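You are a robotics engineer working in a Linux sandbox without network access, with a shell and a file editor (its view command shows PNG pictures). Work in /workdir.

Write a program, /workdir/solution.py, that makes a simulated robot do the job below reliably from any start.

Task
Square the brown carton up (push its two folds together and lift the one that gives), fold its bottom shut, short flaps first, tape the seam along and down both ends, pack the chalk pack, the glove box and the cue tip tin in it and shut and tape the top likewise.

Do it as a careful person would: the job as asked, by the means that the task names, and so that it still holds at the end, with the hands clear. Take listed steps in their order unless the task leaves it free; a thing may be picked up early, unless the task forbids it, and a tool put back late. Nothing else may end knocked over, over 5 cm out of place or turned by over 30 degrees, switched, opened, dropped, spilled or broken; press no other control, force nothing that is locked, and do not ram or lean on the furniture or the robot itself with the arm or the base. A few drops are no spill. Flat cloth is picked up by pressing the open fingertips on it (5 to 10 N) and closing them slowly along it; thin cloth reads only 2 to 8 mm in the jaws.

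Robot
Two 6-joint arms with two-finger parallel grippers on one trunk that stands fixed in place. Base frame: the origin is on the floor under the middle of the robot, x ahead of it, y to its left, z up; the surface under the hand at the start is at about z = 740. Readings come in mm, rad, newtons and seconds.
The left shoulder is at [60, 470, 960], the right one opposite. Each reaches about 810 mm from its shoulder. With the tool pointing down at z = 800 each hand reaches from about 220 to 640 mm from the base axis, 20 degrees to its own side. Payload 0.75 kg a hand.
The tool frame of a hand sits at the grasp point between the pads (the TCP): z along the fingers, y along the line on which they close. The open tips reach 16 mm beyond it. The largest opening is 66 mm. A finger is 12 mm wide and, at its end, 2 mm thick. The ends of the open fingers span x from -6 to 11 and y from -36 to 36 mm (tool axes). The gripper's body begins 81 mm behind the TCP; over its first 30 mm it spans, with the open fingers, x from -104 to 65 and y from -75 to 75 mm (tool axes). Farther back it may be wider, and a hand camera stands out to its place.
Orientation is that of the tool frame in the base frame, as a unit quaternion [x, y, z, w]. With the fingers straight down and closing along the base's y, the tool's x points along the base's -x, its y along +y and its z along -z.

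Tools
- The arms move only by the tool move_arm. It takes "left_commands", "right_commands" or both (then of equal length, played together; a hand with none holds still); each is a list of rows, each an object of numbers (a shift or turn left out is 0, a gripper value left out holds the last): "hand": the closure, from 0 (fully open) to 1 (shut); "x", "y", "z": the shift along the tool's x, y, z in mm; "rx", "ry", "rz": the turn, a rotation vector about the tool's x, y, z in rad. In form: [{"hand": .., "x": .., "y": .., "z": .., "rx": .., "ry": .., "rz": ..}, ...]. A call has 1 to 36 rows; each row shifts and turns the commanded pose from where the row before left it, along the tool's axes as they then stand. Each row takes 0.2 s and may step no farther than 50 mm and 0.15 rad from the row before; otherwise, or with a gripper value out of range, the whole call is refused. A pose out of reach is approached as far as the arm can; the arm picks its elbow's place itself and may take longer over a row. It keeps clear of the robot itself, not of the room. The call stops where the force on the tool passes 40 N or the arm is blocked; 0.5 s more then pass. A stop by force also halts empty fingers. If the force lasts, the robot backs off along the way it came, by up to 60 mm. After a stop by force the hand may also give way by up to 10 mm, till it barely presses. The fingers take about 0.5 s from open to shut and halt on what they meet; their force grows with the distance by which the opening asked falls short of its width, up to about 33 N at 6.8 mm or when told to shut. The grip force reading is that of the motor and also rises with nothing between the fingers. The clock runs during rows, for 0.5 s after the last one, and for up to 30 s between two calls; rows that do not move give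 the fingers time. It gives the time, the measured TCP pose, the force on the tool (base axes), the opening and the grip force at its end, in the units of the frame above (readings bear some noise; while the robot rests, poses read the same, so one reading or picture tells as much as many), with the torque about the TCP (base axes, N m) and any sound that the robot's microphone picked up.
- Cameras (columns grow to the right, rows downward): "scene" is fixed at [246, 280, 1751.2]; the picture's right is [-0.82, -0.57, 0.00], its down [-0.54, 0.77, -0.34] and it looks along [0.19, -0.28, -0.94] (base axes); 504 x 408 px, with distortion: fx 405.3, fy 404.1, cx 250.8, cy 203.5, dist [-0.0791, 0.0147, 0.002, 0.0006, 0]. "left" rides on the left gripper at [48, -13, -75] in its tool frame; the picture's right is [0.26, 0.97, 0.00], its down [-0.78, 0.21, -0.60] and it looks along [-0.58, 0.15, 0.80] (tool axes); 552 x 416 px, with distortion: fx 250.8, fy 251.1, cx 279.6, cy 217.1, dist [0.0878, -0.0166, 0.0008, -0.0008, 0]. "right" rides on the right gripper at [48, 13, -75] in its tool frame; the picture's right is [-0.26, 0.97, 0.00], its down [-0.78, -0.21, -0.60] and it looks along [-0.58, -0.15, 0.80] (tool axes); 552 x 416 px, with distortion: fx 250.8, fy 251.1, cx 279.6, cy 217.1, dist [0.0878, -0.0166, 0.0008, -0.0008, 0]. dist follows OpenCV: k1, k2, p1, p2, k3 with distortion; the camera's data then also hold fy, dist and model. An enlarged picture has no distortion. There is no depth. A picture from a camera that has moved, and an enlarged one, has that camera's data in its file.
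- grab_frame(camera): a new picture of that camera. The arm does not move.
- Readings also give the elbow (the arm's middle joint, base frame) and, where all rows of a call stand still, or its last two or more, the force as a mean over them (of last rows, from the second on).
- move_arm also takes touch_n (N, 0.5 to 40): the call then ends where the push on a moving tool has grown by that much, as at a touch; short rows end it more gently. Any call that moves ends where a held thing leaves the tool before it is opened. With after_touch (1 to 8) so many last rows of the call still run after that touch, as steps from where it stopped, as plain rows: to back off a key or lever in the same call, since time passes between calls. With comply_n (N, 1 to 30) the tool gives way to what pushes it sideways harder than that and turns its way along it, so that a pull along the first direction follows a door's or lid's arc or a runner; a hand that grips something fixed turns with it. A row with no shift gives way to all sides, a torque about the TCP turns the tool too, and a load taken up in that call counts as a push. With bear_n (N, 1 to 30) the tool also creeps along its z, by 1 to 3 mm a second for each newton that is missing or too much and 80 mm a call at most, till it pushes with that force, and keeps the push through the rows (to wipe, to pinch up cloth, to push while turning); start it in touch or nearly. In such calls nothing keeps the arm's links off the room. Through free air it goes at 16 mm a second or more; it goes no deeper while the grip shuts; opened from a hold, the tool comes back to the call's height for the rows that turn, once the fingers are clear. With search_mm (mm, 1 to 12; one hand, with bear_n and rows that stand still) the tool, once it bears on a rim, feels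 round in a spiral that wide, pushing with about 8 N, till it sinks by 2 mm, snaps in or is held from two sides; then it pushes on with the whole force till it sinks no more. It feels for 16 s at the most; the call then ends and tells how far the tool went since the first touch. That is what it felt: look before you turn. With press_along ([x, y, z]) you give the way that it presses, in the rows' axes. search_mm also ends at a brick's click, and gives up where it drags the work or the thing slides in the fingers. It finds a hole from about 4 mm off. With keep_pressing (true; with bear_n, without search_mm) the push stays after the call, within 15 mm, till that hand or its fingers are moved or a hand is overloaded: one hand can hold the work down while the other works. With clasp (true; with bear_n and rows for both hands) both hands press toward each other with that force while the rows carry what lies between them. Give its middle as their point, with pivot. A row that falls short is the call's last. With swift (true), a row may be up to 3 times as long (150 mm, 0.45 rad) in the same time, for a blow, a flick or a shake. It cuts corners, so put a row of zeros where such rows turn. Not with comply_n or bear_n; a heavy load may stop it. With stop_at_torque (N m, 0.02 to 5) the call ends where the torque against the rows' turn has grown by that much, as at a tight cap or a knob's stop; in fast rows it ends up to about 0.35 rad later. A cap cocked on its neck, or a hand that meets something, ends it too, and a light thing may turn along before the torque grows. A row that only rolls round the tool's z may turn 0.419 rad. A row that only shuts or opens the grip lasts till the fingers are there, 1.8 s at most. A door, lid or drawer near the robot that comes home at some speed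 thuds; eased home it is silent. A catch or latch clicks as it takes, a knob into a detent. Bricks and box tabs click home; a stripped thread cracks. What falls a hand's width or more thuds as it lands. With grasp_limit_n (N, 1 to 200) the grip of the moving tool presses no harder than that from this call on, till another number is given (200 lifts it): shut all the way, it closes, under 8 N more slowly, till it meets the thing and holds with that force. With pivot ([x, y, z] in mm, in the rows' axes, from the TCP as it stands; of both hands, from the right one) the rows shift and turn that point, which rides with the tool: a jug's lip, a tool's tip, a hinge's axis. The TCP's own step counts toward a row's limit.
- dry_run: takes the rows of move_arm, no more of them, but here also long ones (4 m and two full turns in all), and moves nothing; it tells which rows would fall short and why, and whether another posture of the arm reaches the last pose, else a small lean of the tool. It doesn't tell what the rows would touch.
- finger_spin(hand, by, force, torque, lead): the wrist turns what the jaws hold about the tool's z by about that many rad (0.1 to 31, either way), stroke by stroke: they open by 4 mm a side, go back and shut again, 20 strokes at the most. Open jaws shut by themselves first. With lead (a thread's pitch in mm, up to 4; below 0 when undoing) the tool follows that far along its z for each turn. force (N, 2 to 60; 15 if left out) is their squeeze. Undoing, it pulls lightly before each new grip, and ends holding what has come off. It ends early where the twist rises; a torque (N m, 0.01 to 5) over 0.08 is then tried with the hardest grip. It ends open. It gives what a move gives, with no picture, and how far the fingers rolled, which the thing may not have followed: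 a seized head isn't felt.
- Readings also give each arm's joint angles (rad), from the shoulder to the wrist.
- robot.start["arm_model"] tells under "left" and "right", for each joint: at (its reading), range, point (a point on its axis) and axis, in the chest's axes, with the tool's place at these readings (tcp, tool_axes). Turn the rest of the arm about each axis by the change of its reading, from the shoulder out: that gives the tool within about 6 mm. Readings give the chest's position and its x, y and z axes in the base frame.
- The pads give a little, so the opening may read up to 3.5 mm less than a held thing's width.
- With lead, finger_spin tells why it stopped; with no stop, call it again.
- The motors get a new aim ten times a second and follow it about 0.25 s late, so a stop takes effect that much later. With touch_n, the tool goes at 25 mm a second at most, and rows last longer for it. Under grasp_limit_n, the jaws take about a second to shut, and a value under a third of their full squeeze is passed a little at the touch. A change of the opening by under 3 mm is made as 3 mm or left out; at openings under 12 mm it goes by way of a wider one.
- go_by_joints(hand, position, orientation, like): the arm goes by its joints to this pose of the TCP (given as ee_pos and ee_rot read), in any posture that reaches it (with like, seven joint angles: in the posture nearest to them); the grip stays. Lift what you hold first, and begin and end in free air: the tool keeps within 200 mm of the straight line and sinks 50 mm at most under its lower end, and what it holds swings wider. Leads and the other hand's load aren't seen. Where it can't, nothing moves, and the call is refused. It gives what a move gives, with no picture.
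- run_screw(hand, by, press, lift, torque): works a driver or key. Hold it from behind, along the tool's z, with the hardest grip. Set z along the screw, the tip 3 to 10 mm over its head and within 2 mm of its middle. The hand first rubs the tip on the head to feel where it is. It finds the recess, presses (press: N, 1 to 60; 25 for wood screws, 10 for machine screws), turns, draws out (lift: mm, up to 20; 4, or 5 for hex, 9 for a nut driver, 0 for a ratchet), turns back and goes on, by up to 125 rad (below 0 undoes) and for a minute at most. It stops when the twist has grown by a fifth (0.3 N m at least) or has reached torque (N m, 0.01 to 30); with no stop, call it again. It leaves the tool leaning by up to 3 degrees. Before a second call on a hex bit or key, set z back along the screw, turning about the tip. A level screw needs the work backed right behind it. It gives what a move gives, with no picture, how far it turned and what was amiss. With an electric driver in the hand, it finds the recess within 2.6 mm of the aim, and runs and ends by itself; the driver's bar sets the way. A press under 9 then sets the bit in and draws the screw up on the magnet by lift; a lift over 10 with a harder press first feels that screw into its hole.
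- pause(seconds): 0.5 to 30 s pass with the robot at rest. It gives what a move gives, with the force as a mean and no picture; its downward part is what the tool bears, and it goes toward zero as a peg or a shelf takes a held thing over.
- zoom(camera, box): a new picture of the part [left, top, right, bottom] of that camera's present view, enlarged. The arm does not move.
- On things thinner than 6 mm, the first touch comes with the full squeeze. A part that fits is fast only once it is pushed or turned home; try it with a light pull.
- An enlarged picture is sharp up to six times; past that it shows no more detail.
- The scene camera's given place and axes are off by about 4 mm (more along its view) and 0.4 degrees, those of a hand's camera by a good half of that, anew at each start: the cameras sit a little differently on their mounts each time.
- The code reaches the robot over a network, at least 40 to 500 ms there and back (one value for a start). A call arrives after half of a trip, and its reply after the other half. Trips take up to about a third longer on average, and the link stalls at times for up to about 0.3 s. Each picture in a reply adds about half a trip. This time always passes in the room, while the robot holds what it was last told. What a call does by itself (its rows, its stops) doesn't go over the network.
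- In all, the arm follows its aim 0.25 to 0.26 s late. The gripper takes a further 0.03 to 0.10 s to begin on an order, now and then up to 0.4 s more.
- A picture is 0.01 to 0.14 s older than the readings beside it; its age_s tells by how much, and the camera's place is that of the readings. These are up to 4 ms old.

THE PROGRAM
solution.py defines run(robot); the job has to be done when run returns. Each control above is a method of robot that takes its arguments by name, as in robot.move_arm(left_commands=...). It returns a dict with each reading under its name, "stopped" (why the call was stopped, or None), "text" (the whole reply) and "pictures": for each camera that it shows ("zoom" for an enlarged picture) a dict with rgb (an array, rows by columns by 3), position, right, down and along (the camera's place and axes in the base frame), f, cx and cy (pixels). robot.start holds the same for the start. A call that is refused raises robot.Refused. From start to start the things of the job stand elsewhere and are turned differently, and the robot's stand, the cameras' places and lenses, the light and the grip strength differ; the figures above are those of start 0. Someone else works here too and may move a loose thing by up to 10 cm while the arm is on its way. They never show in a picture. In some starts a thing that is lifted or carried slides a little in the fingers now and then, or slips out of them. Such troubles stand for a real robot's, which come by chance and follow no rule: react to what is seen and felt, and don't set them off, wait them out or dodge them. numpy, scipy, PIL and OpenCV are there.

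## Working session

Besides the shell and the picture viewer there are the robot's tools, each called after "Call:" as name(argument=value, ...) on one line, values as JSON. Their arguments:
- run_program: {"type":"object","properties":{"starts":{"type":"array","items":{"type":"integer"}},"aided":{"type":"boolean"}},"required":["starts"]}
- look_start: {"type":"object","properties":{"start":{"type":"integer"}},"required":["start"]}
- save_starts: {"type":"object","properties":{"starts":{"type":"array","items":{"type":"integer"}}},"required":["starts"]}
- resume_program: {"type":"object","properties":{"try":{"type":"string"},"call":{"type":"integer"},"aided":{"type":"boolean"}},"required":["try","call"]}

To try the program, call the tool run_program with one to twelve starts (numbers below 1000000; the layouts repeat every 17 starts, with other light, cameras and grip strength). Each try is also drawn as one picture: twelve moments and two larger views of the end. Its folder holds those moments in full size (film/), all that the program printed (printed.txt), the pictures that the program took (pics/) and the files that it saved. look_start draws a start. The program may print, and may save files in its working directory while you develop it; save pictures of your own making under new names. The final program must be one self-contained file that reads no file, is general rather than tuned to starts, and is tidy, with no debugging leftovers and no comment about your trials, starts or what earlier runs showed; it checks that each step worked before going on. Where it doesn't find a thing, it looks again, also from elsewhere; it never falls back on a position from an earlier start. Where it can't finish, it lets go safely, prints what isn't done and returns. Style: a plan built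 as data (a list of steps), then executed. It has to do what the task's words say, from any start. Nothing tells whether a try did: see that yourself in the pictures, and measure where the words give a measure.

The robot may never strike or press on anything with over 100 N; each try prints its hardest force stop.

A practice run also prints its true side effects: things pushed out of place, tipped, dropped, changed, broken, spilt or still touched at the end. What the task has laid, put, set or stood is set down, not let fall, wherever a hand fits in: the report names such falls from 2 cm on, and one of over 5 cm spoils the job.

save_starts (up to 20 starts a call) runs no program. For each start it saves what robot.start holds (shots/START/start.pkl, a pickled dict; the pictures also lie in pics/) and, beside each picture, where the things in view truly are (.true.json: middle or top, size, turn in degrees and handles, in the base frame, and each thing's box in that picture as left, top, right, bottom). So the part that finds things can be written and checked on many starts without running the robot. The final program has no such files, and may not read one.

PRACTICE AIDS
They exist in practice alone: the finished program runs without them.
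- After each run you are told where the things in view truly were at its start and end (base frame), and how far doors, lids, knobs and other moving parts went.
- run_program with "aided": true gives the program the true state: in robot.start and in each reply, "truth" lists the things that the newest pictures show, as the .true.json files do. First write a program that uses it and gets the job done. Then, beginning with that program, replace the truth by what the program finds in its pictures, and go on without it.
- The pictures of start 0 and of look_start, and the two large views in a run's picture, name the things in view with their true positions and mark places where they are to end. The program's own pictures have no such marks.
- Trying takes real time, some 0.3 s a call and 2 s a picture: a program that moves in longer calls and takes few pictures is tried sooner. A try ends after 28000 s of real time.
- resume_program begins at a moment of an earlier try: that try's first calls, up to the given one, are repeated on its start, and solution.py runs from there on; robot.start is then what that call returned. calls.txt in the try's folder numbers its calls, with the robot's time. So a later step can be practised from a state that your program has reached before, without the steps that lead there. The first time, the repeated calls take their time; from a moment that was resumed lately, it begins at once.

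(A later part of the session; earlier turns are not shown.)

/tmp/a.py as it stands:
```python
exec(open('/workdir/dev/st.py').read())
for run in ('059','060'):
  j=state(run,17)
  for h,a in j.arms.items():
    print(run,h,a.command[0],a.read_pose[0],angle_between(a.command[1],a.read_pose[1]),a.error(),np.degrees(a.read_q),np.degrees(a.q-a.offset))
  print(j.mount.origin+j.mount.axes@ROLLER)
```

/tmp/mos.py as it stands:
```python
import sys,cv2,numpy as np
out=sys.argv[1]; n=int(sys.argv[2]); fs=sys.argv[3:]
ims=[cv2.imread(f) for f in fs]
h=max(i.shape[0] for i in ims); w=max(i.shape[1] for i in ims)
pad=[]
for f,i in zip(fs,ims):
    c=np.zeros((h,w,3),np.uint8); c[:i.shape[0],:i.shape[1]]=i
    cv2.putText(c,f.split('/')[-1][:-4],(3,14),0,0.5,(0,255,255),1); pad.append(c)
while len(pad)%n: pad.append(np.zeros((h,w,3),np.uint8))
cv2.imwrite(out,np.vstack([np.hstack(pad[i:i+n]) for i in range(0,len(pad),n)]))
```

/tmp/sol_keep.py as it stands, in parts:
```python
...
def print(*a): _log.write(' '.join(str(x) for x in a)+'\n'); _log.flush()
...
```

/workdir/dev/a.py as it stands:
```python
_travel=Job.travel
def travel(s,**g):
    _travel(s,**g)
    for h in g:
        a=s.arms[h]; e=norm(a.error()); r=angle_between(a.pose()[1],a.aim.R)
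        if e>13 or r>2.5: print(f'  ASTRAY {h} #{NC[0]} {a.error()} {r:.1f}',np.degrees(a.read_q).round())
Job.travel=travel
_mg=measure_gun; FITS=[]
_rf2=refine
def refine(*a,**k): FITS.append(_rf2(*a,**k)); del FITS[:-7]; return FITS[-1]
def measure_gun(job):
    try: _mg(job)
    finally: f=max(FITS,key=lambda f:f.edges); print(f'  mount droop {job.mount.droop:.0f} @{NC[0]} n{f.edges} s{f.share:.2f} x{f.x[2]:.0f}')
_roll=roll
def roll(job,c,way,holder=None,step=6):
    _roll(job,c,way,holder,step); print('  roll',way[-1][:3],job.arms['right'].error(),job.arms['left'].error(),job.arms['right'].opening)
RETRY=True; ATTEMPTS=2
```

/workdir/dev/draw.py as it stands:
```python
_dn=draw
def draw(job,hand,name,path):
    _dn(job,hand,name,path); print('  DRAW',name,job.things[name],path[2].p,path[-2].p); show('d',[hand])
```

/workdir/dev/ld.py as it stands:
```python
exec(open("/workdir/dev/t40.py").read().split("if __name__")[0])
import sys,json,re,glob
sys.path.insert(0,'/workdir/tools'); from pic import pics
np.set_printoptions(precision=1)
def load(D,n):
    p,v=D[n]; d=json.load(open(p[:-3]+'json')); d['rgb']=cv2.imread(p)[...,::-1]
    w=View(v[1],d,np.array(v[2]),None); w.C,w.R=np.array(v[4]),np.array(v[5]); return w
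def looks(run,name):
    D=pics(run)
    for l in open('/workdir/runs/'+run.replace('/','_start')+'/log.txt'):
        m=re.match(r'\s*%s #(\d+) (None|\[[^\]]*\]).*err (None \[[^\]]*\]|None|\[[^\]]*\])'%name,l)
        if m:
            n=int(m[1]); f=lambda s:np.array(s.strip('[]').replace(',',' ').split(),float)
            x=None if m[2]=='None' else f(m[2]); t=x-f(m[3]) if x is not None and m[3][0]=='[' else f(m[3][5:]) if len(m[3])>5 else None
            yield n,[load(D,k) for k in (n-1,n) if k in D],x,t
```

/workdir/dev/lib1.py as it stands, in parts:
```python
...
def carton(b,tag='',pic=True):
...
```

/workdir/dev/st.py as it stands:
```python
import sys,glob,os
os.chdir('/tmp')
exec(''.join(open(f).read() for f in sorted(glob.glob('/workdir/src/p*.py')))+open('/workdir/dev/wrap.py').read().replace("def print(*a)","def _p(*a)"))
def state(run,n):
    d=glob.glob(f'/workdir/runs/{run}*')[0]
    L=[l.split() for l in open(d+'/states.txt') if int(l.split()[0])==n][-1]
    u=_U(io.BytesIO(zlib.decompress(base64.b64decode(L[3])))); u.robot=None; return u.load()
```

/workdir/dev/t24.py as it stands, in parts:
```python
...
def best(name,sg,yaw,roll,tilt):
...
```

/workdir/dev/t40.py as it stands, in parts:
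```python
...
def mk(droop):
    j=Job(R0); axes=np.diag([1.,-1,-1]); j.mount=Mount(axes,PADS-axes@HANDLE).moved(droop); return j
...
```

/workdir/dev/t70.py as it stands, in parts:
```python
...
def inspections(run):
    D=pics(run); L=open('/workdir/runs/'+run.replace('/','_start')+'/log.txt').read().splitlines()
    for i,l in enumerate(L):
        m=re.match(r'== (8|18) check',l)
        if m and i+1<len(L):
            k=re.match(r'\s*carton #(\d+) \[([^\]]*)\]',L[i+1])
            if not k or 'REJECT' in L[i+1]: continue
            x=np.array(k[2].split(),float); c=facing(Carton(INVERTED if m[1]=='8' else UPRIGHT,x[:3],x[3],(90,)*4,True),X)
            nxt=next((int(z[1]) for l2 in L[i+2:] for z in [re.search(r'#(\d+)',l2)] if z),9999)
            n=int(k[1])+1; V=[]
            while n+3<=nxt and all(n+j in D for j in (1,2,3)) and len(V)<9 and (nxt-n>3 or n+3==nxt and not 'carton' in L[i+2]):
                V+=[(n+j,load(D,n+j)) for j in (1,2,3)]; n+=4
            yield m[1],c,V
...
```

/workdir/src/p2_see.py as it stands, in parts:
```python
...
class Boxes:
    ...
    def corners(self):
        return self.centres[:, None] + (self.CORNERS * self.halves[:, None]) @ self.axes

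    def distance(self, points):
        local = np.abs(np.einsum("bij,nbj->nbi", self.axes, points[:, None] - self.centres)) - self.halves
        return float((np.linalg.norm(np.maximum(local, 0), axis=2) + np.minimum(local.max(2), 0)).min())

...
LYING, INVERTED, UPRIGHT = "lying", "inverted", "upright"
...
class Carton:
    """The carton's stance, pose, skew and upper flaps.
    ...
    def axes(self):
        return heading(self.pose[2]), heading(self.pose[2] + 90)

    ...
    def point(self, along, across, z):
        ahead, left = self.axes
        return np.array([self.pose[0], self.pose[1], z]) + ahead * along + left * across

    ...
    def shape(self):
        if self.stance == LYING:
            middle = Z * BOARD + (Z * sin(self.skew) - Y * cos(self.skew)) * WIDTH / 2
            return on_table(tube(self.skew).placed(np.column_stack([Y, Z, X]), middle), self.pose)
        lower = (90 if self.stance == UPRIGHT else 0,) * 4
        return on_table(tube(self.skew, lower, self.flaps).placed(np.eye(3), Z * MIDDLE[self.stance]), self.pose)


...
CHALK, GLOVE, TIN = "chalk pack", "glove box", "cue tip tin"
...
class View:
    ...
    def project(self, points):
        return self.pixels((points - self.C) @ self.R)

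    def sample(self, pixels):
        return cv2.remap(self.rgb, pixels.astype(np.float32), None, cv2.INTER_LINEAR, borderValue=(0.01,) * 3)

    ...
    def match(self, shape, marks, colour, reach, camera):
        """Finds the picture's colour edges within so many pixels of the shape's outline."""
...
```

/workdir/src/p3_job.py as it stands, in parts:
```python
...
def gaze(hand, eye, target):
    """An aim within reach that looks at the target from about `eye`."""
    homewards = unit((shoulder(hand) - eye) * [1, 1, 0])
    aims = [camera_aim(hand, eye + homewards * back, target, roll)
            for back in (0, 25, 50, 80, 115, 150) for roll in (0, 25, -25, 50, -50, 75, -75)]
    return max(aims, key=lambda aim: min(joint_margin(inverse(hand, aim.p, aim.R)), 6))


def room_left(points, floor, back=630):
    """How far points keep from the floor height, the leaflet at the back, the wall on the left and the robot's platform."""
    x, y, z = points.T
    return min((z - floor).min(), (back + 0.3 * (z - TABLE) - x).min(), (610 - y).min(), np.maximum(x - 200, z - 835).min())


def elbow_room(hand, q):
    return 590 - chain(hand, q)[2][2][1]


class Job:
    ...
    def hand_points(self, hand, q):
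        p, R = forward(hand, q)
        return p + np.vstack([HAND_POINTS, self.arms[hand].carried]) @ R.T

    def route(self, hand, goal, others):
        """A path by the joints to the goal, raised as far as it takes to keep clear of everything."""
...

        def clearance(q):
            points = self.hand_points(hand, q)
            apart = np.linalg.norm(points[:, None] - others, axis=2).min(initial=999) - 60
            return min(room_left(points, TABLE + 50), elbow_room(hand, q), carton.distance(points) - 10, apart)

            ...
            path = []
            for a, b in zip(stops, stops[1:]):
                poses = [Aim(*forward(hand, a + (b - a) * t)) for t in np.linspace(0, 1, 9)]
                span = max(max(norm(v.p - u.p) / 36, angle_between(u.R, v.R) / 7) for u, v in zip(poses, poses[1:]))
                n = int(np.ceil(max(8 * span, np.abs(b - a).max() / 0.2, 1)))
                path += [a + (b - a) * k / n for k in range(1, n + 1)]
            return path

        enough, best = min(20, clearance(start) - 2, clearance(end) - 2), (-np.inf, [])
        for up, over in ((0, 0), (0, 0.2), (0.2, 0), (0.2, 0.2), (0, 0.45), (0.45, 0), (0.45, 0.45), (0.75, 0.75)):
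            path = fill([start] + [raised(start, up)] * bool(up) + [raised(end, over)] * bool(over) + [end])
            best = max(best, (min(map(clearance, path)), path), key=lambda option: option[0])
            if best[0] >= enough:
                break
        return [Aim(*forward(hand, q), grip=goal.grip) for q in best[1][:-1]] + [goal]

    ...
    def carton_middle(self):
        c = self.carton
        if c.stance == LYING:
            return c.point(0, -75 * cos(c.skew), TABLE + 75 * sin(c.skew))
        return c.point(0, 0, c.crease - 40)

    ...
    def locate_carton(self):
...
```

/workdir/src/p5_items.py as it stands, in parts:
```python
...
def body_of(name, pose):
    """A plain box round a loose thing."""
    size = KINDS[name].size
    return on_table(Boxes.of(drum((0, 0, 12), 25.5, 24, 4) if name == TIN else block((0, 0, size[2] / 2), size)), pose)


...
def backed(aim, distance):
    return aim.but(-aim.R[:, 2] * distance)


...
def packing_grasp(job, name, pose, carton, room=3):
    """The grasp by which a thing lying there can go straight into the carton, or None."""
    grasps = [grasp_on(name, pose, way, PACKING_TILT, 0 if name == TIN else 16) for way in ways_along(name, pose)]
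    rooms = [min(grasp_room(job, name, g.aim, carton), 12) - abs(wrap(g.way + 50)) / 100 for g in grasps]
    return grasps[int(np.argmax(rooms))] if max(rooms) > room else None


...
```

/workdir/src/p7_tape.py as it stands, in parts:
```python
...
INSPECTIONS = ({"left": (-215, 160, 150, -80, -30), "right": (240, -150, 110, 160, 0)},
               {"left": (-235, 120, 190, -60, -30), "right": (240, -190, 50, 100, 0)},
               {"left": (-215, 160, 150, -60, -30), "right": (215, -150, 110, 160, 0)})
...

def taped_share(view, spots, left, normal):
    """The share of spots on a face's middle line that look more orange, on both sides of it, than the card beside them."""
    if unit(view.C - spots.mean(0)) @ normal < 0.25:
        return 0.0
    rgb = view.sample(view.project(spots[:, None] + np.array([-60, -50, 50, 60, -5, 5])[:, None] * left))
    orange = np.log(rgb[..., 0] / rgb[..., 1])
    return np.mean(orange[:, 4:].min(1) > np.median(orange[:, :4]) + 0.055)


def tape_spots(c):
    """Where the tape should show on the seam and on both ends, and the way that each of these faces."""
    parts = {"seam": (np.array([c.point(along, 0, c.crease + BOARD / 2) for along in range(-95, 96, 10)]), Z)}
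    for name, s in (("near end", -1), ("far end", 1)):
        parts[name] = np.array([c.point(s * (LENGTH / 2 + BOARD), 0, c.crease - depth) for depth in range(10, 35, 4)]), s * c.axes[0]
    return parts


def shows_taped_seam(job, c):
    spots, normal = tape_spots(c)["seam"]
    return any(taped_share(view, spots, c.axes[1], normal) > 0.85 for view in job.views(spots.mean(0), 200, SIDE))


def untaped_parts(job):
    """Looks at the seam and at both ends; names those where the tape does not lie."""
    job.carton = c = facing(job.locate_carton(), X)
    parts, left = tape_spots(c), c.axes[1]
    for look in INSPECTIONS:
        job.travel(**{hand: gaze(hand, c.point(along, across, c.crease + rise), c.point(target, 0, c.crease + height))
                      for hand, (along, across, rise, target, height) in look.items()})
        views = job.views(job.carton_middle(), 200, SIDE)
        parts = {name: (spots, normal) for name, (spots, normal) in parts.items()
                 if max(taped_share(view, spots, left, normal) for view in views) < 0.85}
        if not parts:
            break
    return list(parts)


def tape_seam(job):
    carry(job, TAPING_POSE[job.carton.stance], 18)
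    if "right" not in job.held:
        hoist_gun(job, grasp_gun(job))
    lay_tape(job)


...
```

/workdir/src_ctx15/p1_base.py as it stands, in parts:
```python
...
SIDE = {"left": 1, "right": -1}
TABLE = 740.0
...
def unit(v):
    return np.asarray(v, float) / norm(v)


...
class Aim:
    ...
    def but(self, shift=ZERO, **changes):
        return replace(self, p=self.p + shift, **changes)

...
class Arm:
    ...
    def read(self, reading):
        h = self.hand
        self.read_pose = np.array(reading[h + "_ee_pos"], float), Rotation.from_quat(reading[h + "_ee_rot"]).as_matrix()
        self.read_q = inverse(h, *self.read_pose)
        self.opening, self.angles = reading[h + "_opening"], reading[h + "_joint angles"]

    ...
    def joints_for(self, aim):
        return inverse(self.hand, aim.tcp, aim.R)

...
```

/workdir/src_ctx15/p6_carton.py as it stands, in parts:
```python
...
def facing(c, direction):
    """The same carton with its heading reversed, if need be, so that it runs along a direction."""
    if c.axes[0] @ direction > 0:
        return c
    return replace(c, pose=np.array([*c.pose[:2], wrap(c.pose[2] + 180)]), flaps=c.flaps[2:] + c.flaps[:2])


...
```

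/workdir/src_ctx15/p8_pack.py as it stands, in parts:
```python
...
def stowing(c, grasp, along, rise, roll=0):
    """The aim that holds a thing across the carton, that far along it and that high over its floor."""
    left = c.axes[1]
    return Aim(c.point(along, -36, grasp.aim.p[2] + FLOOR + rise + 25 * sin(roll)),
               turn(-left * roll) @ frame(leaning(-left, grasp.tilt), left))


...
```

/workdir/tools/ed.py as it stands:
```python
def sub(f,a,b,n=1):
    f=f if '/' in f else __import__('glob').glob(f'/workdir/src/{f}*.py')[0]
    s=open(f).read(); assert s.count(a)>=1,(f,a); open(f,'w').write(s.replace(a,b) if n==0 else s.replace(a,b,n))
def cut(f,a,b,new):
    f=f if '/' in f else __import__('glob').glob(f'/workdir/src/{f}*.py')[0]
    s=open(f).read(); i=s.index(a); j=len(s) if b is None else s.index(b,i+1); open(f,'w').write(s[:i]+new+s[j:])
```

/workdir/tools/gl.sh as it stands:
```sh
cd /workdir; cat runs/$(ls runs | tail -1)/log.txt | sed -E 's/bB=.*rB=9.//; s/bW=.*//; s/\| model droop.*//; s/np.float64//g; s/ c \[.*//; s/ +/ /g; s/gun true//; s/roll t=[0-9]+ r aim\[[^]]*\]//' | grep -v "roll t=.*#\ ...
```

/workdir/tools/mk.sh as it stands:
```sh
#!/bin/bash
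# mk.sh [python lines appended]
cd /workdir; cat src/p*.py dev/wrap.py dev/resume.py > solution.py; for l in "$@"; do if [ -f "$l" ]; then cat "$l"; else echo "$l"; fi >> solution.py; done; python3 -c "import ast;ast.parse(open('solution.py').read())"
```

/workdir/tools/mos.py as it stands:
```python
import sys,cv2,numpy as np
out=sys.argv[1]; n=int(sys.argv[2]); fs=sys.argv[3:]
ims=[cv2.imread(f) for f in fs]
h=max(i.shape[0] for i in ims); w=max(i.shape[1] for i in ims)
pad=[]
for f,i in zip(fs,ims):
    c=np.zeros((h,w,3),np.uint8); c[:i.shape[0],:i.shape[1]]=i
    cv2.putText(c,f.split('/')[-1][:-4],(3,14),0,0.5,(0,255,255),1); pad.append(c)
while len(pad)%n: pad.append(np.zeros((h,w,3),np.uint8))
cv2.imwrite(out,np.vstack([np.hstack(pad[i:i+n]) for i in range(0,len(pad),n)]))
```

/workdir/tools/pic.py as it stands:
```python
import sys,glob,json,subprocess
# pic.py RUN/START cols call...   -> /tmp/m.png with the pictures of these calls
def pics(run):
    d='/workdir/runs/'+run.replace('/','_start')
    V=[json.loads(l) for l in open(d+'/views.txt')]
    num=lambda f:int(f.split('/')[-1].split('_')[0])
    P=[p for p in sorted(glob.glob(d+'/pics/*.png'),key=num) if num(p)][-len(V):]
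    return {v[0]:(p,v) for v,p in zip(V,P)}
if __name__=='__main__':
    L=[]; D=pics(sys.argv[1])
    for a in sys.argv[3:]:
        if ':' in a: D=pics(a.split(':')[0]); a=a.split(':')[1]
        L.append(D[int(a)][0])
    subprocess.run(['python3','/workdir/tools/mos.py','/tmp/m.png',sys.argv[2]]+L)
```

Call:
resume_program(try="095_start73", call=473, aided=true)

```text
start 73: the program ran to its end; ended at 1010 s after 54 calls; force stops 0; side effects: none; picture: runs/098_start73/film.png
truly, at the start (base frame, mm): chalk pack middle [672.0, 221.0, 753.0], turned -28.0 degrees; brown carton inside top [380.0, -88.0, 818.0], turned -88.0 degrees; glove box middle [469.0, 90.0, 756.0], turned 34.0 degrees; cue tip tin middle [347.0, 236.0, 752.0], turned -24.0 degrees; brown carton front bottom flap middle [335.0, -90.0, 742.0], turned to 0.0 degrees (shut 90.0, open 0.0); brown carton left bottom flap middle [338.0, -55.0, 748.0], turned to 0.0 degrees (shut 90.0, open 0.0); brown carton back bottom flap middle [342.0, -240.0, 751.0], turned to 0.0 degrees (shut 90.0, open 0.0); brown carton left wall middle [423.0, -51.0, 748.0], turned to 2.0 degrees (shut 90.0, open 0.0); brown carton back wall middle [431.0, -236.0, 751.0], turned to 178.0 degrees (shut 90.0, open 0.0); brown carton right bottom flap middle [347.0, -275.0, 744.0], turned to -0.0 degrees (shut 90.0, open 0.0); brown carton right wall middle [432.0, -271.0, 744.0], turned to 2.0 degrees (shut 90.0, open 0.0); brown carton left top flap middle [508.0, -48.0, 748.0], turned to 0.0 degrees (shut 90.0, open 0.0); brown carton front top flap middle [513.0, -83.0, 742.0], turned to 0.0 degrees (shut 90.0, open 0.0); brown carton back top flap middle [519.0, -232.0, 751.0],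 turned to 0.0 degrees (shut 90.0, open 0.0); brown carton right top flap middle [517.0, -268.0, 744.0], turned to -0.0 degrees (shut 90.0, open 0.0); leaflet middle [726.0, -97.0, 873.0], turned -93.0 degrees
truly, at the end (base frame, mm): brown carton middle [362.0, -38.0, 792.0], turned 6.0 degrees; brown carton right top flap middle [447.0, -108.0, 839.0], turned to 90.2 degrees (shut 90.0, open 0.0); brown carton right wall middle [485.0, -103.0, 792.0], turned to 87.4 degrees (shut 90.0, open 0.0); brown carton left top flap middle [300.0, -121.0, 839.0], turned to 90.0 degrees (shut 90.0, open 0.0); leaflet middle [726.0, -97.0, 873.0], turned -93.0 degrees; brown carton left wall middle [262.0, -126.0, 792.0], turned to 87.4 degrees (shut 90.0, open 0.0); brown carton back top flap middle [381.0, -153.0, 843.0], turned to 90.2 degrees (shut 90.0, open 0.0); brown carton front top flap middle [366.0, -76.0, 843.0], turned to 90.3 degrees (shut 90.0, open 0.0); brown carton back wall middle [385.0, -191.0, 792.0], turned to 92.6 degrees (shut 90.0, open 0.0); brown carton back bottom flap middle [381.0, -153.0, 742.0], turned to 90.0 degrees (shut 90.0, open 0.0); brown carton front bottom flap middle [366.0, -76.0, 742.0], turned to 90.0 degrees (shut 90.0, open 0.0); red tape gun middle [511.0, -468.0, 769.0], turned 26.0 degrees
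truly, parts that move: brown carton front bottom flap turns from 90 (shut) to 0 (open) degrees: 0 at the start, 0 to 90 on the way, 90 at the end; brown carton left bottom flap turns from 90 (shut) to 0 (open) degrees: 0 at the start, 0 to 0 on the way, 0 at the end; brown carton back bottom flap turns from 90 (shut) to 0 (open) degrees: 0 at the start, 0 to 90 on the way, 90 at the end; brown carton left wall turns from 90 (shut) to 0 (open) degrees: 2 at the start, 2 to 87.5 on the way, 87.4 at the end; brown carton back wall turns from 90 (shut) to 0 (open) degrees: 178 at the start, 92.5 to 178 on the way, 92.6 at the end; brown carton right bottom flap turns from 90 (shut) to 0 (open) degrees: -0 at the start, -0 to 89.7 on the way, 89.7 at the end; brown carton right wall turns from 90 (shut) to 0 (open) degrees: 2 at the start, 2 to 87.4 on the way, 87.4 at the end; brown carton left top flap turns from 90 (shut) to 0 (open) degrees: 0 at the start, 0 to 90 on the way, 90 at the end
```

```bash
cd /workdir; cut -c1-130 runs/098_start73/log.txt | tail -n +5
```

```text
  mount droop 83 @494 n65 s0.86 x1
  carton #497 [ 372.4 -115.1    5.8   87.4   51.7   88.    53.    88. ] n154 s0.94 d0.8  err [ 2.4  0.2 -0.2]  bB=90 fB=90 rB=90 b
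  roll (134, -40, 15) [-5.2  1.3 -5. ] [-1.1  3.2 -4.6] 21.8
  SOUND heard 934.9 rip, rip, rip, rip
  roll (65, 12, 38) [-5.5  0.5 -3.5] [-0.9  3.  -4.8] 22.6
  SOUND heard 947.2 rip, rip, rip, rip
  roll (-70, 12, 44) [-7.2 -0.3 -3.6] [ 0.5  2.2 -5.1] 22.6
  SOUND heard 958.2 rip, rip
  roll (-126, -44, 55) [ 0.1 -3.  -2.5] [-0.5  1.7  0.2] 22.9
  SOUND heard 962.2 snap
  roll (-126, -44, 33) [-4.3  0.8 -1.7] [-0.5  1.7  0.2] 22.7
  roll (-155, 30, 40) [-1.9 -1.2 -3.3] [-0.6  1.7  0.4] 22.6
== 17 lay the tape gun down t=972 #509
  tape gun #519 [ 511.3 -466.9   27.3] m1715 err [0.3 1.1 1.3] 
== 18 check the top's tape t=1000 #519
  carton #523 [ 373.7 -115.6    6.    87.4   90.    90.    90.    90. ] n255 s0.95 d1.4  err [ 3.7 -1.3  0. ]  bB=90 fB=90 rB=90 b
== end t=1008 #527
```

```bash
cd /workdir; sed -n '/== 11/,/== 12/p' runs/095_start73/log.txt | cut -c1-190; python3 tools/pic.py 095/73 3 306 307 098/73:494 095/73:308 309 310 311 312 313
```

```text
== 11 pack the chalk pack t=560 #289
  carton #292 [394.8 -20.9   0.1  87.5 -29.8   0.4 -27.2  -0.7] n294 s0.93 d1.3  err [-3.2 -2.7  0.1]  bB=90 rB=90 bt=-28 ft=-30 bW=93 lW=87 rW=87
  cue tip tin #295 [347.6 232.9   0. ] m133 err [ 0.6 -3.1 -0. ] 
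  glove box #295 [463.1 218.2  -0.5] m136 err [ 2.1 -2.8 -0.5] 
  chalk pack #295 [674.2 222.6 -27.7] m306 err [ 6.2 -0.4 -0.7] 
  chalk pack #298 [667.5 219.  -27.4] m301 err [-0.5 -4.  -0.4] 
  carton #307 [283.3 -62.9  -0.3  88.9  93.    9.9  93.  -27. ] n15 s0.47 d5.5 REJECT err [-19.4   6.4   1.7]  bB=90 fB=90 lB=90 rB=90 bt=-26 ft=-30 lt=8 bW=93 lW=87 rW=87 ch[  5. -16. 945.]
  carton #309 [283.4 -62.   -0.1  89.1  90.    9.8  90.  -24. ] n19 s0.59 d5.6 REJECT err [-19.3   7.3   1.9]  bB=90 fB=90 lB=90 rB=90 bt=-26 ft=-30 lt=8 bW=93 lW=87 rW=87 ch[  5. -16. 945.]
  carton #312 [280.9 -57.8  36.8  88.4  54.  114.   69.   75. ] n6 s0.40 d7.1 REJECT err [-21.8  11.5  38.8]  bB=90 fB=90 lB=90 rB=90 bt=-26 ft=-30 lt=8 bW=93 lW=87 rW=87 ch[  5. -16. 946.]
  carton #315 [302.  -53.4  27.2  86.9  84.  -60.   72.    9. ] n5 s0.42 d6.6 REJECT err [-0.7 15.9 29.2]  bB=90 fB=90 lB=90 rB=90 bt=-26 ft=-30 lt=8 bW=93 lW=87 rW=87 ch[  5. -16. 947.]
Setback while trying to pack the chalk pack: the carton is not to be seen as it should be
  carton #324 [308.2 -71.   -1.8  87.6 -28.6   0.8 -26.2   0. ] n196 s0.99 d1.8  err [-5.4 -1.7  0.2]  bB=90 fB=90 lB=90 rB=90 bt=-26 ft=-30 bW=93 lW=87 rW=87
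  carton #328 [309.5 -68.5  -1.6  88.1 -30.2   1.4 -29.4   0.2] n138 s1.00 d2.0  err [-4.2  0.8  0.4]  bB=90 fB=90 lB=90 rB=90 bt=-26 ft=-30 bW=93 lW=87 rW=87
  carton #337 [400.6 -19.4  -0.3  87.6 -30.    1.3 -27.2  -1.1] n321 s0.94 d1.3  err [-2.4 -1.2 -0.3]  bB=90 rB=90 bt=-27 ft=-30 bW=93 rW=87
  cue tip tin #346 [347.9 233.2  -0. ] m144 err [ 0.9 -2.8 -0. ] 
  glove box #346 [462.2 218.5  -0.4] m153 err [ 1.2 -2.5 -0.4] 
  chalk pack #346 [525.9 309.5   1. ] m307 err [ 3.9 -1.5  1. ] 
  chalk pack #349 [523.  307.6   0.1] m260 err [ 1.  -3.4  0.1] 
  carton #358 [398.8 -17.6  -0.3  87.6 -30.1   1.1 -21.1   0.2] n198 s0.95 d1.9  err [-4.2  0.6 -0.3]  bB=90 fB=90 lB=90 rB=90 bt=-27 ft=-30 bW=93 lW=87 rW=87 ch[ -2. -16. 951.]
== 12 pack the glove box t=675 #364Traceback (most recent call last):
  File "/workdir/tools/pic.py", line 13, in <module>
    L.append(D[int(a)][0])
             ~^^^^^^^^
KeyError: 310
```

View /tmp/m.png

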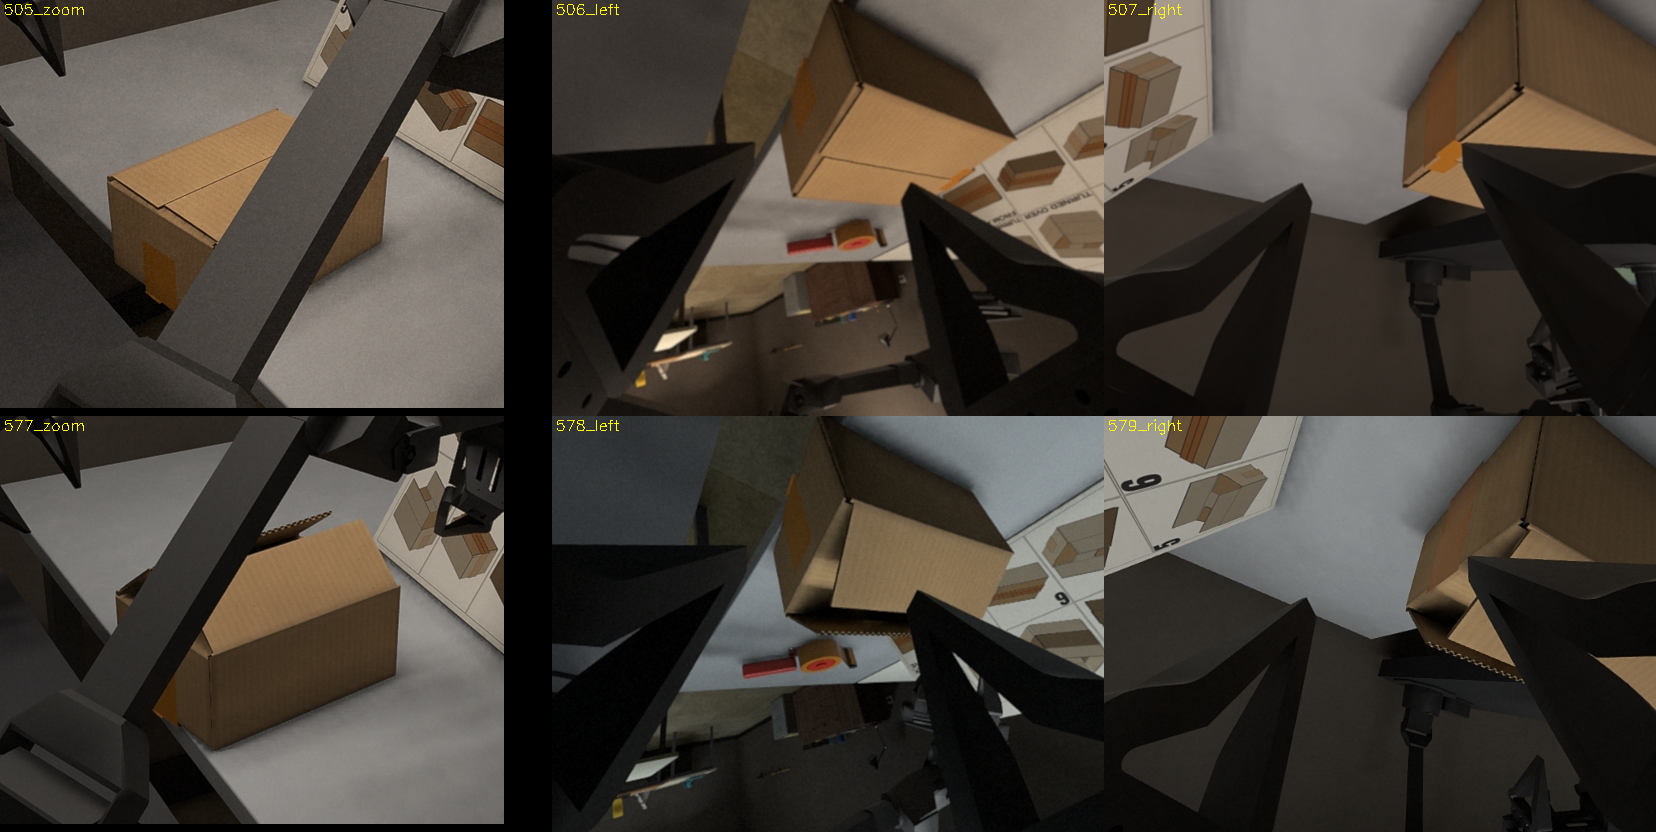

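```bash
cd /workdir; python3 tools/pic.py 095/73 3 300 306 307 311 312 098/73:494
```

```text
(no output)
```

View /tmp/m.png

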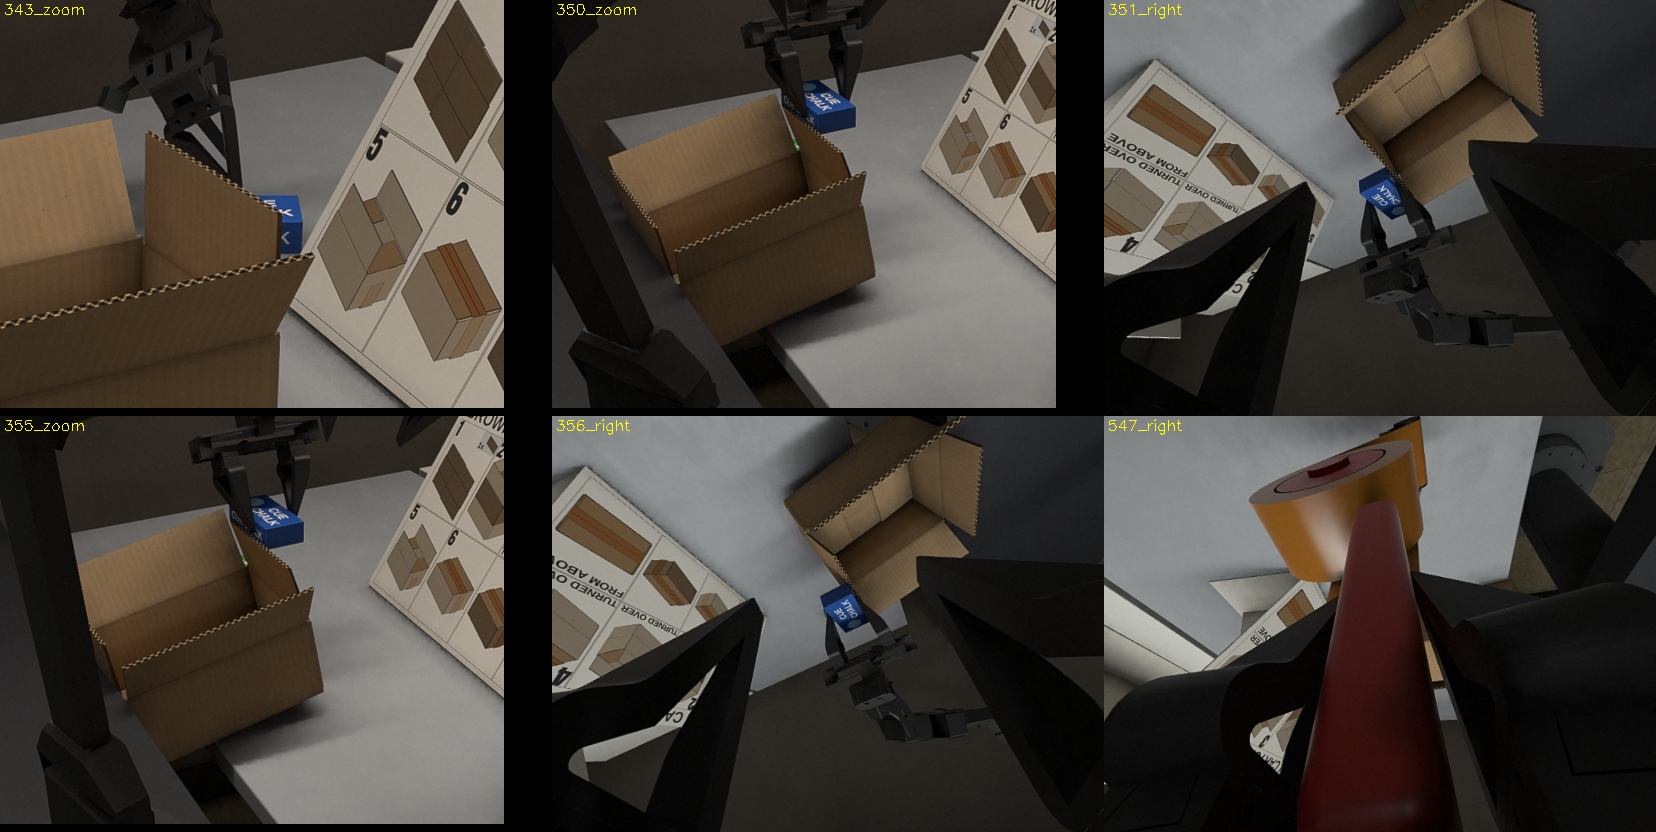

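```bash
cd /workdir; cat > /tmp/t.py <<'EOF'
__name__='x'
exec(open('/workdir/dev/t40.py').read())
j=mk(80); j.carton=c=Carton(UPRIGHT,np.array([394.8,-20.9,0.1]),87.5,(-30,0,-27,0))
j.things={TIN:np.array([347.6,232.9,0]),GLOVE:np.array([463.1,218.2,0]),CHALK:np.array([667.5,219,-27.4])}
g=packing_grasp(j,CHALK,j.things[CHALK],c.shape()); a=j.arms['left']
a.carried=(body_of(CHALK,j.things[CHALK]).corners().reshape(-1,3)-g.aim.p)@g.aim.R
a.aim=backed(g.aim.but(Z*40),70); a.q=a.joints_for(a.aim)
for x in j.route('left',stowing(c,g,0,190),np.zeros((0,3))):
    P=j.hand_points('left',a.joints_for(x)); print(x.p,round(c.shape().distance(P)),round(np.min(room_left(P,TABLE+50))))
EOF
python3 /tmp/t.py; grep -n "room_left" src/*.py | cut -c1-170
```

```text
[639. 198. 872.] 93 -16
[624. 169. 879.] 71 1
[607. 141. 887.] 56 20
[589. 115. 895.] 47 41
[569.  89. 902.] 27 64
[548.  64. 910.] 8 88
[526.  40. 918.] 1 105
[502.  18. 926.] 2 113
[477.  -3. 935.] 1 121
[450. -23. 943.] 22 130
[423. -41. 951.] 51 138
[395. -57. 960.] 53 147
src/p3_job.py:37:def room_left(points, floor, back=630):
src/p3_job.py:130:            return min(room_left(points, TABLE + 50), elbow_room(hand, q), carton.distance(points) - 10, apart)
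src/p4_steps.py:15:                and min(room_left(points, TABLE + 60), elbow_room(hand, q)) > 30:
src/p5_items.py:53:    return min([ease, room_left(sweep[4:], TABLE, max(630, aim.p[0] + 50)), carton.distance(sweep) - 6]
```

```bash
cd /workdir; cat > /tmp/e.py <<'EOF'
exec(open('/workdir/tools/ed.py').read())
sub('p3','''    return min((z - floor).min(), (back + 0.3 * (z - TABLE) - x).min(), (610 - y).min(), np.maximum(x - 200, z - 835).min())''',
'''    return [room.min() for room in (z - floor, back + 0.3 * (z - TABLE) - x, 610 - y, np.maximum(x - 200, z - 835))]''')
sub('p3','def room_left(','def rooms_left(')
sub('p3','''        def clearance(q):''','''        def clearances(q):''')
sub('p3','''            return min(room_left(points, TABLE + 50), elbow_room(hand, q), carton.distance(points) - 10, apart)''',
'''            return np.array([*rooms_left(points, TABLE + 50), elbow_room(hand, q), carton.distance(points) - 10, apart])''')
sub('p3','''        enough, best = min(20, clearance(start) - 2, clearance(end) - 2), (-np.inf, [])''',
'''        enough, best = np.minimum(np.minimum(clearances(start), clearances(end)) - 2, 20), (-np.inf, [])''')
sub('p3','''            best = max(best, (min(map(clearance, path)), path), key=lambda option: option[0])
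            if best[0] >= enough:''','''            best = max(best, (min((clearances(q) - enough).min() for q in path), path), key=lambda option: option[0])
            if best[0] >= 0:''')
sub('p4','min(room_left(points, TABLE + 60), elbow_room(hand, q))','min(*rooms_left(points, TABLE + 60), elbow_room(hand, q))')
sub('p5','room_left(sweep[4:]','*rooms_left(sweep[4:]')
EOF
python3 /tmp/e.py; sed -i 's/room_left/rooms_left/' /tmp/t.py; python3 /tmp/t.py
cat > /tmp/t2.py <<'EOF'
__name__='x'
exec(open('/workdir/dev/t70.py').read())
# false alarms of shows_taped_seam after the second tumble
for run in sys.argv[1:]:
    D=pics(run); L=open('/workdir/runs/'+run.replace('/','_start')+'/log.txt').read().splitlines()
    for i,l in enumerate(L):
        if l.startswith('== 10'):
            k=re.match(r'\s*carton #(\d+) \[([^\]]*)\]',L[i-1]); x=np.array(k[2].split(),float); n=int(k[1])
            c=Carton(INVERTED,x[:3],x[3],(90,)*4,True); spots,normal=tape_spots(c)['seam']
            print(run,[round(taped_share(load(D,n+j),spots,c.axes[1],normal),2) for j in (1,2,3)])
    for st,c,V in inspections(run):
        print('   ',st,{name:max(round(taped_share(v,s,c.axes[1],nm),2) for n,v in V[:3]) for name,(s,nm) in tape_spots(c).items()})
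EOF
python3 /tmp/t2.py 095/55 095/57 095/68 095/70 095/71 095/72 095/73 089/22 089/25 089/36 | sed 's/np.float64//g'
```

```text
[651. 227. 897.] 126 -21
[648. 228. 929.] 139 -9
[644. 230. 961.] 156 5
[630. 202. 968.] 142 21
[614. 174. 975.] 118 38
[597. 147. 982.] 96 58
[578. 122. 989.] 79 80
[558.  97. 997.] 69 103
[ 536.   73. 1004.] 67 128
[ 513.   51. 1012.] 71 155
[ 489.   30. 1020.] 79 183
[ 464.   10. 1028.] 89 208
[ 437.   -8. 1036.] 102 201
[ 410.  -25. 1044.] 115 181
[ 382.  -40. 1052.] 128 186
[ 387.  -47. 1022.] 105 164
[391. -52. 991.] 76 157
[395. -57. 960.] 53 147
095/55 [(0.0), (0.1), (0.0)]
    8 {'seam': (1.0), 'near end': (1.0), 'far end': (1.0)}
    18 {'seam': (1.0), 'near end': (1.0), 'far end': (1.0)}
095/57 [0.0, (0.0), (0.0)]
    8 {'seam': (0.9), 'near end': (1.0), 'far end': (1.0)}
    18 {'seam': (1.0), 'near end': (1.0), 'far end': (1.0)}
095/68 [(0.0), (0.1), (0.0)]
    8 {'seam': (1.0), 'near end': (1.0), 'far end': (1.0)}
    18 {'seam': (1.0), 'near end': (1.0), 'far end': (1.0)}
095/70 [(0.0), (0.0), (0.0)]
    8 {'seam': (0.75), 'near end': (1.0), 'far end': (1.0)}
    18 {'seam': (0.05), 'near end': (0.0), 'far end': (1.0)}
095/71 [(0.0), (0.6), (0.0)]
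    8 {'seam': (1.0), 'near end': (1.0), 'far end': (1.0)}
    18 {'seam': (1.0), 'near end': (1.0), 'far end': (1.0)}
095/72 [(0.0), (0.0), (0.0)]
    8 {'seam': (1.0), 'near end': (1.0), 'far end': (1.0)}
    18 {'seam': (1.0), 'near end': (1.0), 'far end': (1.0)}
095/73 [(0.0), (0.75), (0.0)]
    8 {'seam': (0.85), 'near end': (1.0), 'far end': (1.0)}
    18 {'seam': (0.3), 'near end': (0.57), 'far end': (1.0)}
089/22 [0.0, (0.75), (0.0)]
    8 {'seam': (1.0), 'near end': (1.0), 'far end': (1.0)}
    18 {'seam': (1.0), 'near end': (1.0), 'far end': (1.0)}
089/25 [(0.0), (0.75), (0.0)]
    8 {'seam': (1.0), 'near end': (1.0), 'far end': (1.0)}
    18 {'seam': (1.0), 'near end': (1.0), 'far end': (1.0)}
089/36 [(0.0), (0.75), (0.0)]
    8 {'seam': (1.0), 'near end': (1.0), 'far end': (1.0)}
    18 {'seam': (1.0), 'near end': (1.0), 'far end': (1.0)}
```

```bash
cd /workdir; cat > /tmp/e.py <<'EOF'
exec(open('/workdir/tools/ed.py').read())
cut('p7','def taped_share(','def tape_spots','''def show_tape(views, spots, normal, left):
    """For each spot on a face's middle line, whether some view shows it more orange than the card on both sides."""
    shown = np.zeros(len(spots), bool)
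    for view in views:
        if unit(view.C - spots.mean(0)) @ normal > 0.25:
            rgb = view.sample(view.project(spots[:, None] + np.array([-60, -50, 50, 60, -5, 5])[:, None] * left))
            orange = np.log(rgb[..., 0] / rgb[..., 1]).reshape(-1, 3, 2)
            card = orange[:, :2].mean(2)
            shown |= (card.min(1) > 0.1) & (orange[:, 2].min(1) > card.max(1) + 0.05)
    return shown


''')
cut('p7','def shows_taped_seam(','def tape_seam','''def shows_taped_seam(job, c):
    return show_tape(job.views(c.point(0, 0, c.crease), 200, SIDE), *tape_spots(c)["seam"], c.axes[1]).mean() > 0.85


def untaped_parts(job):
    """Looks at the seam and at both ends; names those where the tape does not lie."""
    job.carton = c = facing(job.locate_carton(), X)
    views = []
    for look in INSPECTIONS:
        job.travel(**{hand: gaze(hand, c.point(along, across, c.crease + rise), c.point(target, 0, c.crease + height))
                      for hand, (along, across, rise, target, height) in look.items()})
        views += job.views(job.carton_middle(), 200, SIDE)
        missing = [name for name, part in tape_spots(c).items() if show_tape(views, *part, c.axes[1]).mean() < 0.85]
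        if not missing:
            break
    return missing


''')
EOF
python3 /tmp/e.py
cat > dev/t72.py <<'EOF'
__name__='x'
exec(open('/workdir/dev/t70.py').read())
for run in sys.argv[1:]:
    D=pics(run); L=open('/workdir/runs/'+run.replace('/','_start')+'/log.txt').read().splitlines(); out=run
    for i,l in enumerate(L):
        if l.startswith('== 10'):
            k=re.match(r'\s*carton #(\d+) \[([^\]]*)\]',L[i-1]); x=np.array(k[2].split(),float); n=int(k[1])
            c=Carton(INVERTED,x[:3],x[3],(90,)*4,True)
            out+=' false %.2f'%show_tape([load(D,n+j) for j in (1,2,3)],*tape_spots(c)['seam'],c.axes[1]).mean()
    for st,c,V in inspections(run):
        out+=' | '+st+': '+' '.join('/'.join('%.2f'%show_tape([v for n,v in V[:k]],*p,c.axes[1]).mean() for k in {3,len(V)}) for p in tape_spots(c).values())
    print(out)
EOF
python3 dev/t72.py 095/55 095/57 095/68 095/70 095/71 095/72 095/73 089/22 089/25 089/36 098/73
```

```text
095/55 false 0.05 | 8: 1.00 1.00 1.00 | 18: 1.00/1.00 1.00/1.00 1.00/1.00
095/57 false 0.00 | 8: 0.85/1.00 1.00/1.00 1.00/1.00 | 18: 1.00 1.00 1.00
095/68 false 0.10 | 8: 1.00/1.00 1.00/1.00 1.00/1.00 | 18: 1.00 1.00 1.00
095/70 false 0.00 | 8: 0.85/1.00 1.00/1.00 1.00/1.00 | 18: 0.05/0.05 0.00/0.00 1.00/1.00
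095/71 false 0.00 | 8: 1.00 1.00 1.00 | 18: 1.00 1.00 1.00
095/72 false 0.00 | 8: 1.00 1.00 1.00 | 18: 1.00/1.00 1.00/1.00 1.00/1.00
095/73 false 0.05 | 8: 0.90/1.00 1.00/1.00 1.00/1.00 | 18: 0.00/0.00 0.57/0.57 1.00/1.00
089/22 false 0.05 | 8: 1.00/1.00 1.00/1.00 1.00/1.00 | 18: 1.00 1.00 1.00
089/25 false 0.00 | 8: 1.00/1.00 1.00/1.00 1.00/1.00 | 18: 1.00 1.00 1.00
089/36 false 0.00 | 8: 1.00/1.00 1.00/1.00 1.00/1.00 | 18: 1.00 1.00 1.00
098/73 | 18: 1.00 1.00 1.00
```

```bash
cd /workdir; tools/mk.sh dev/a.py dev/draw.py "ATTEMPTS=3"
```

```text
(no output)
```

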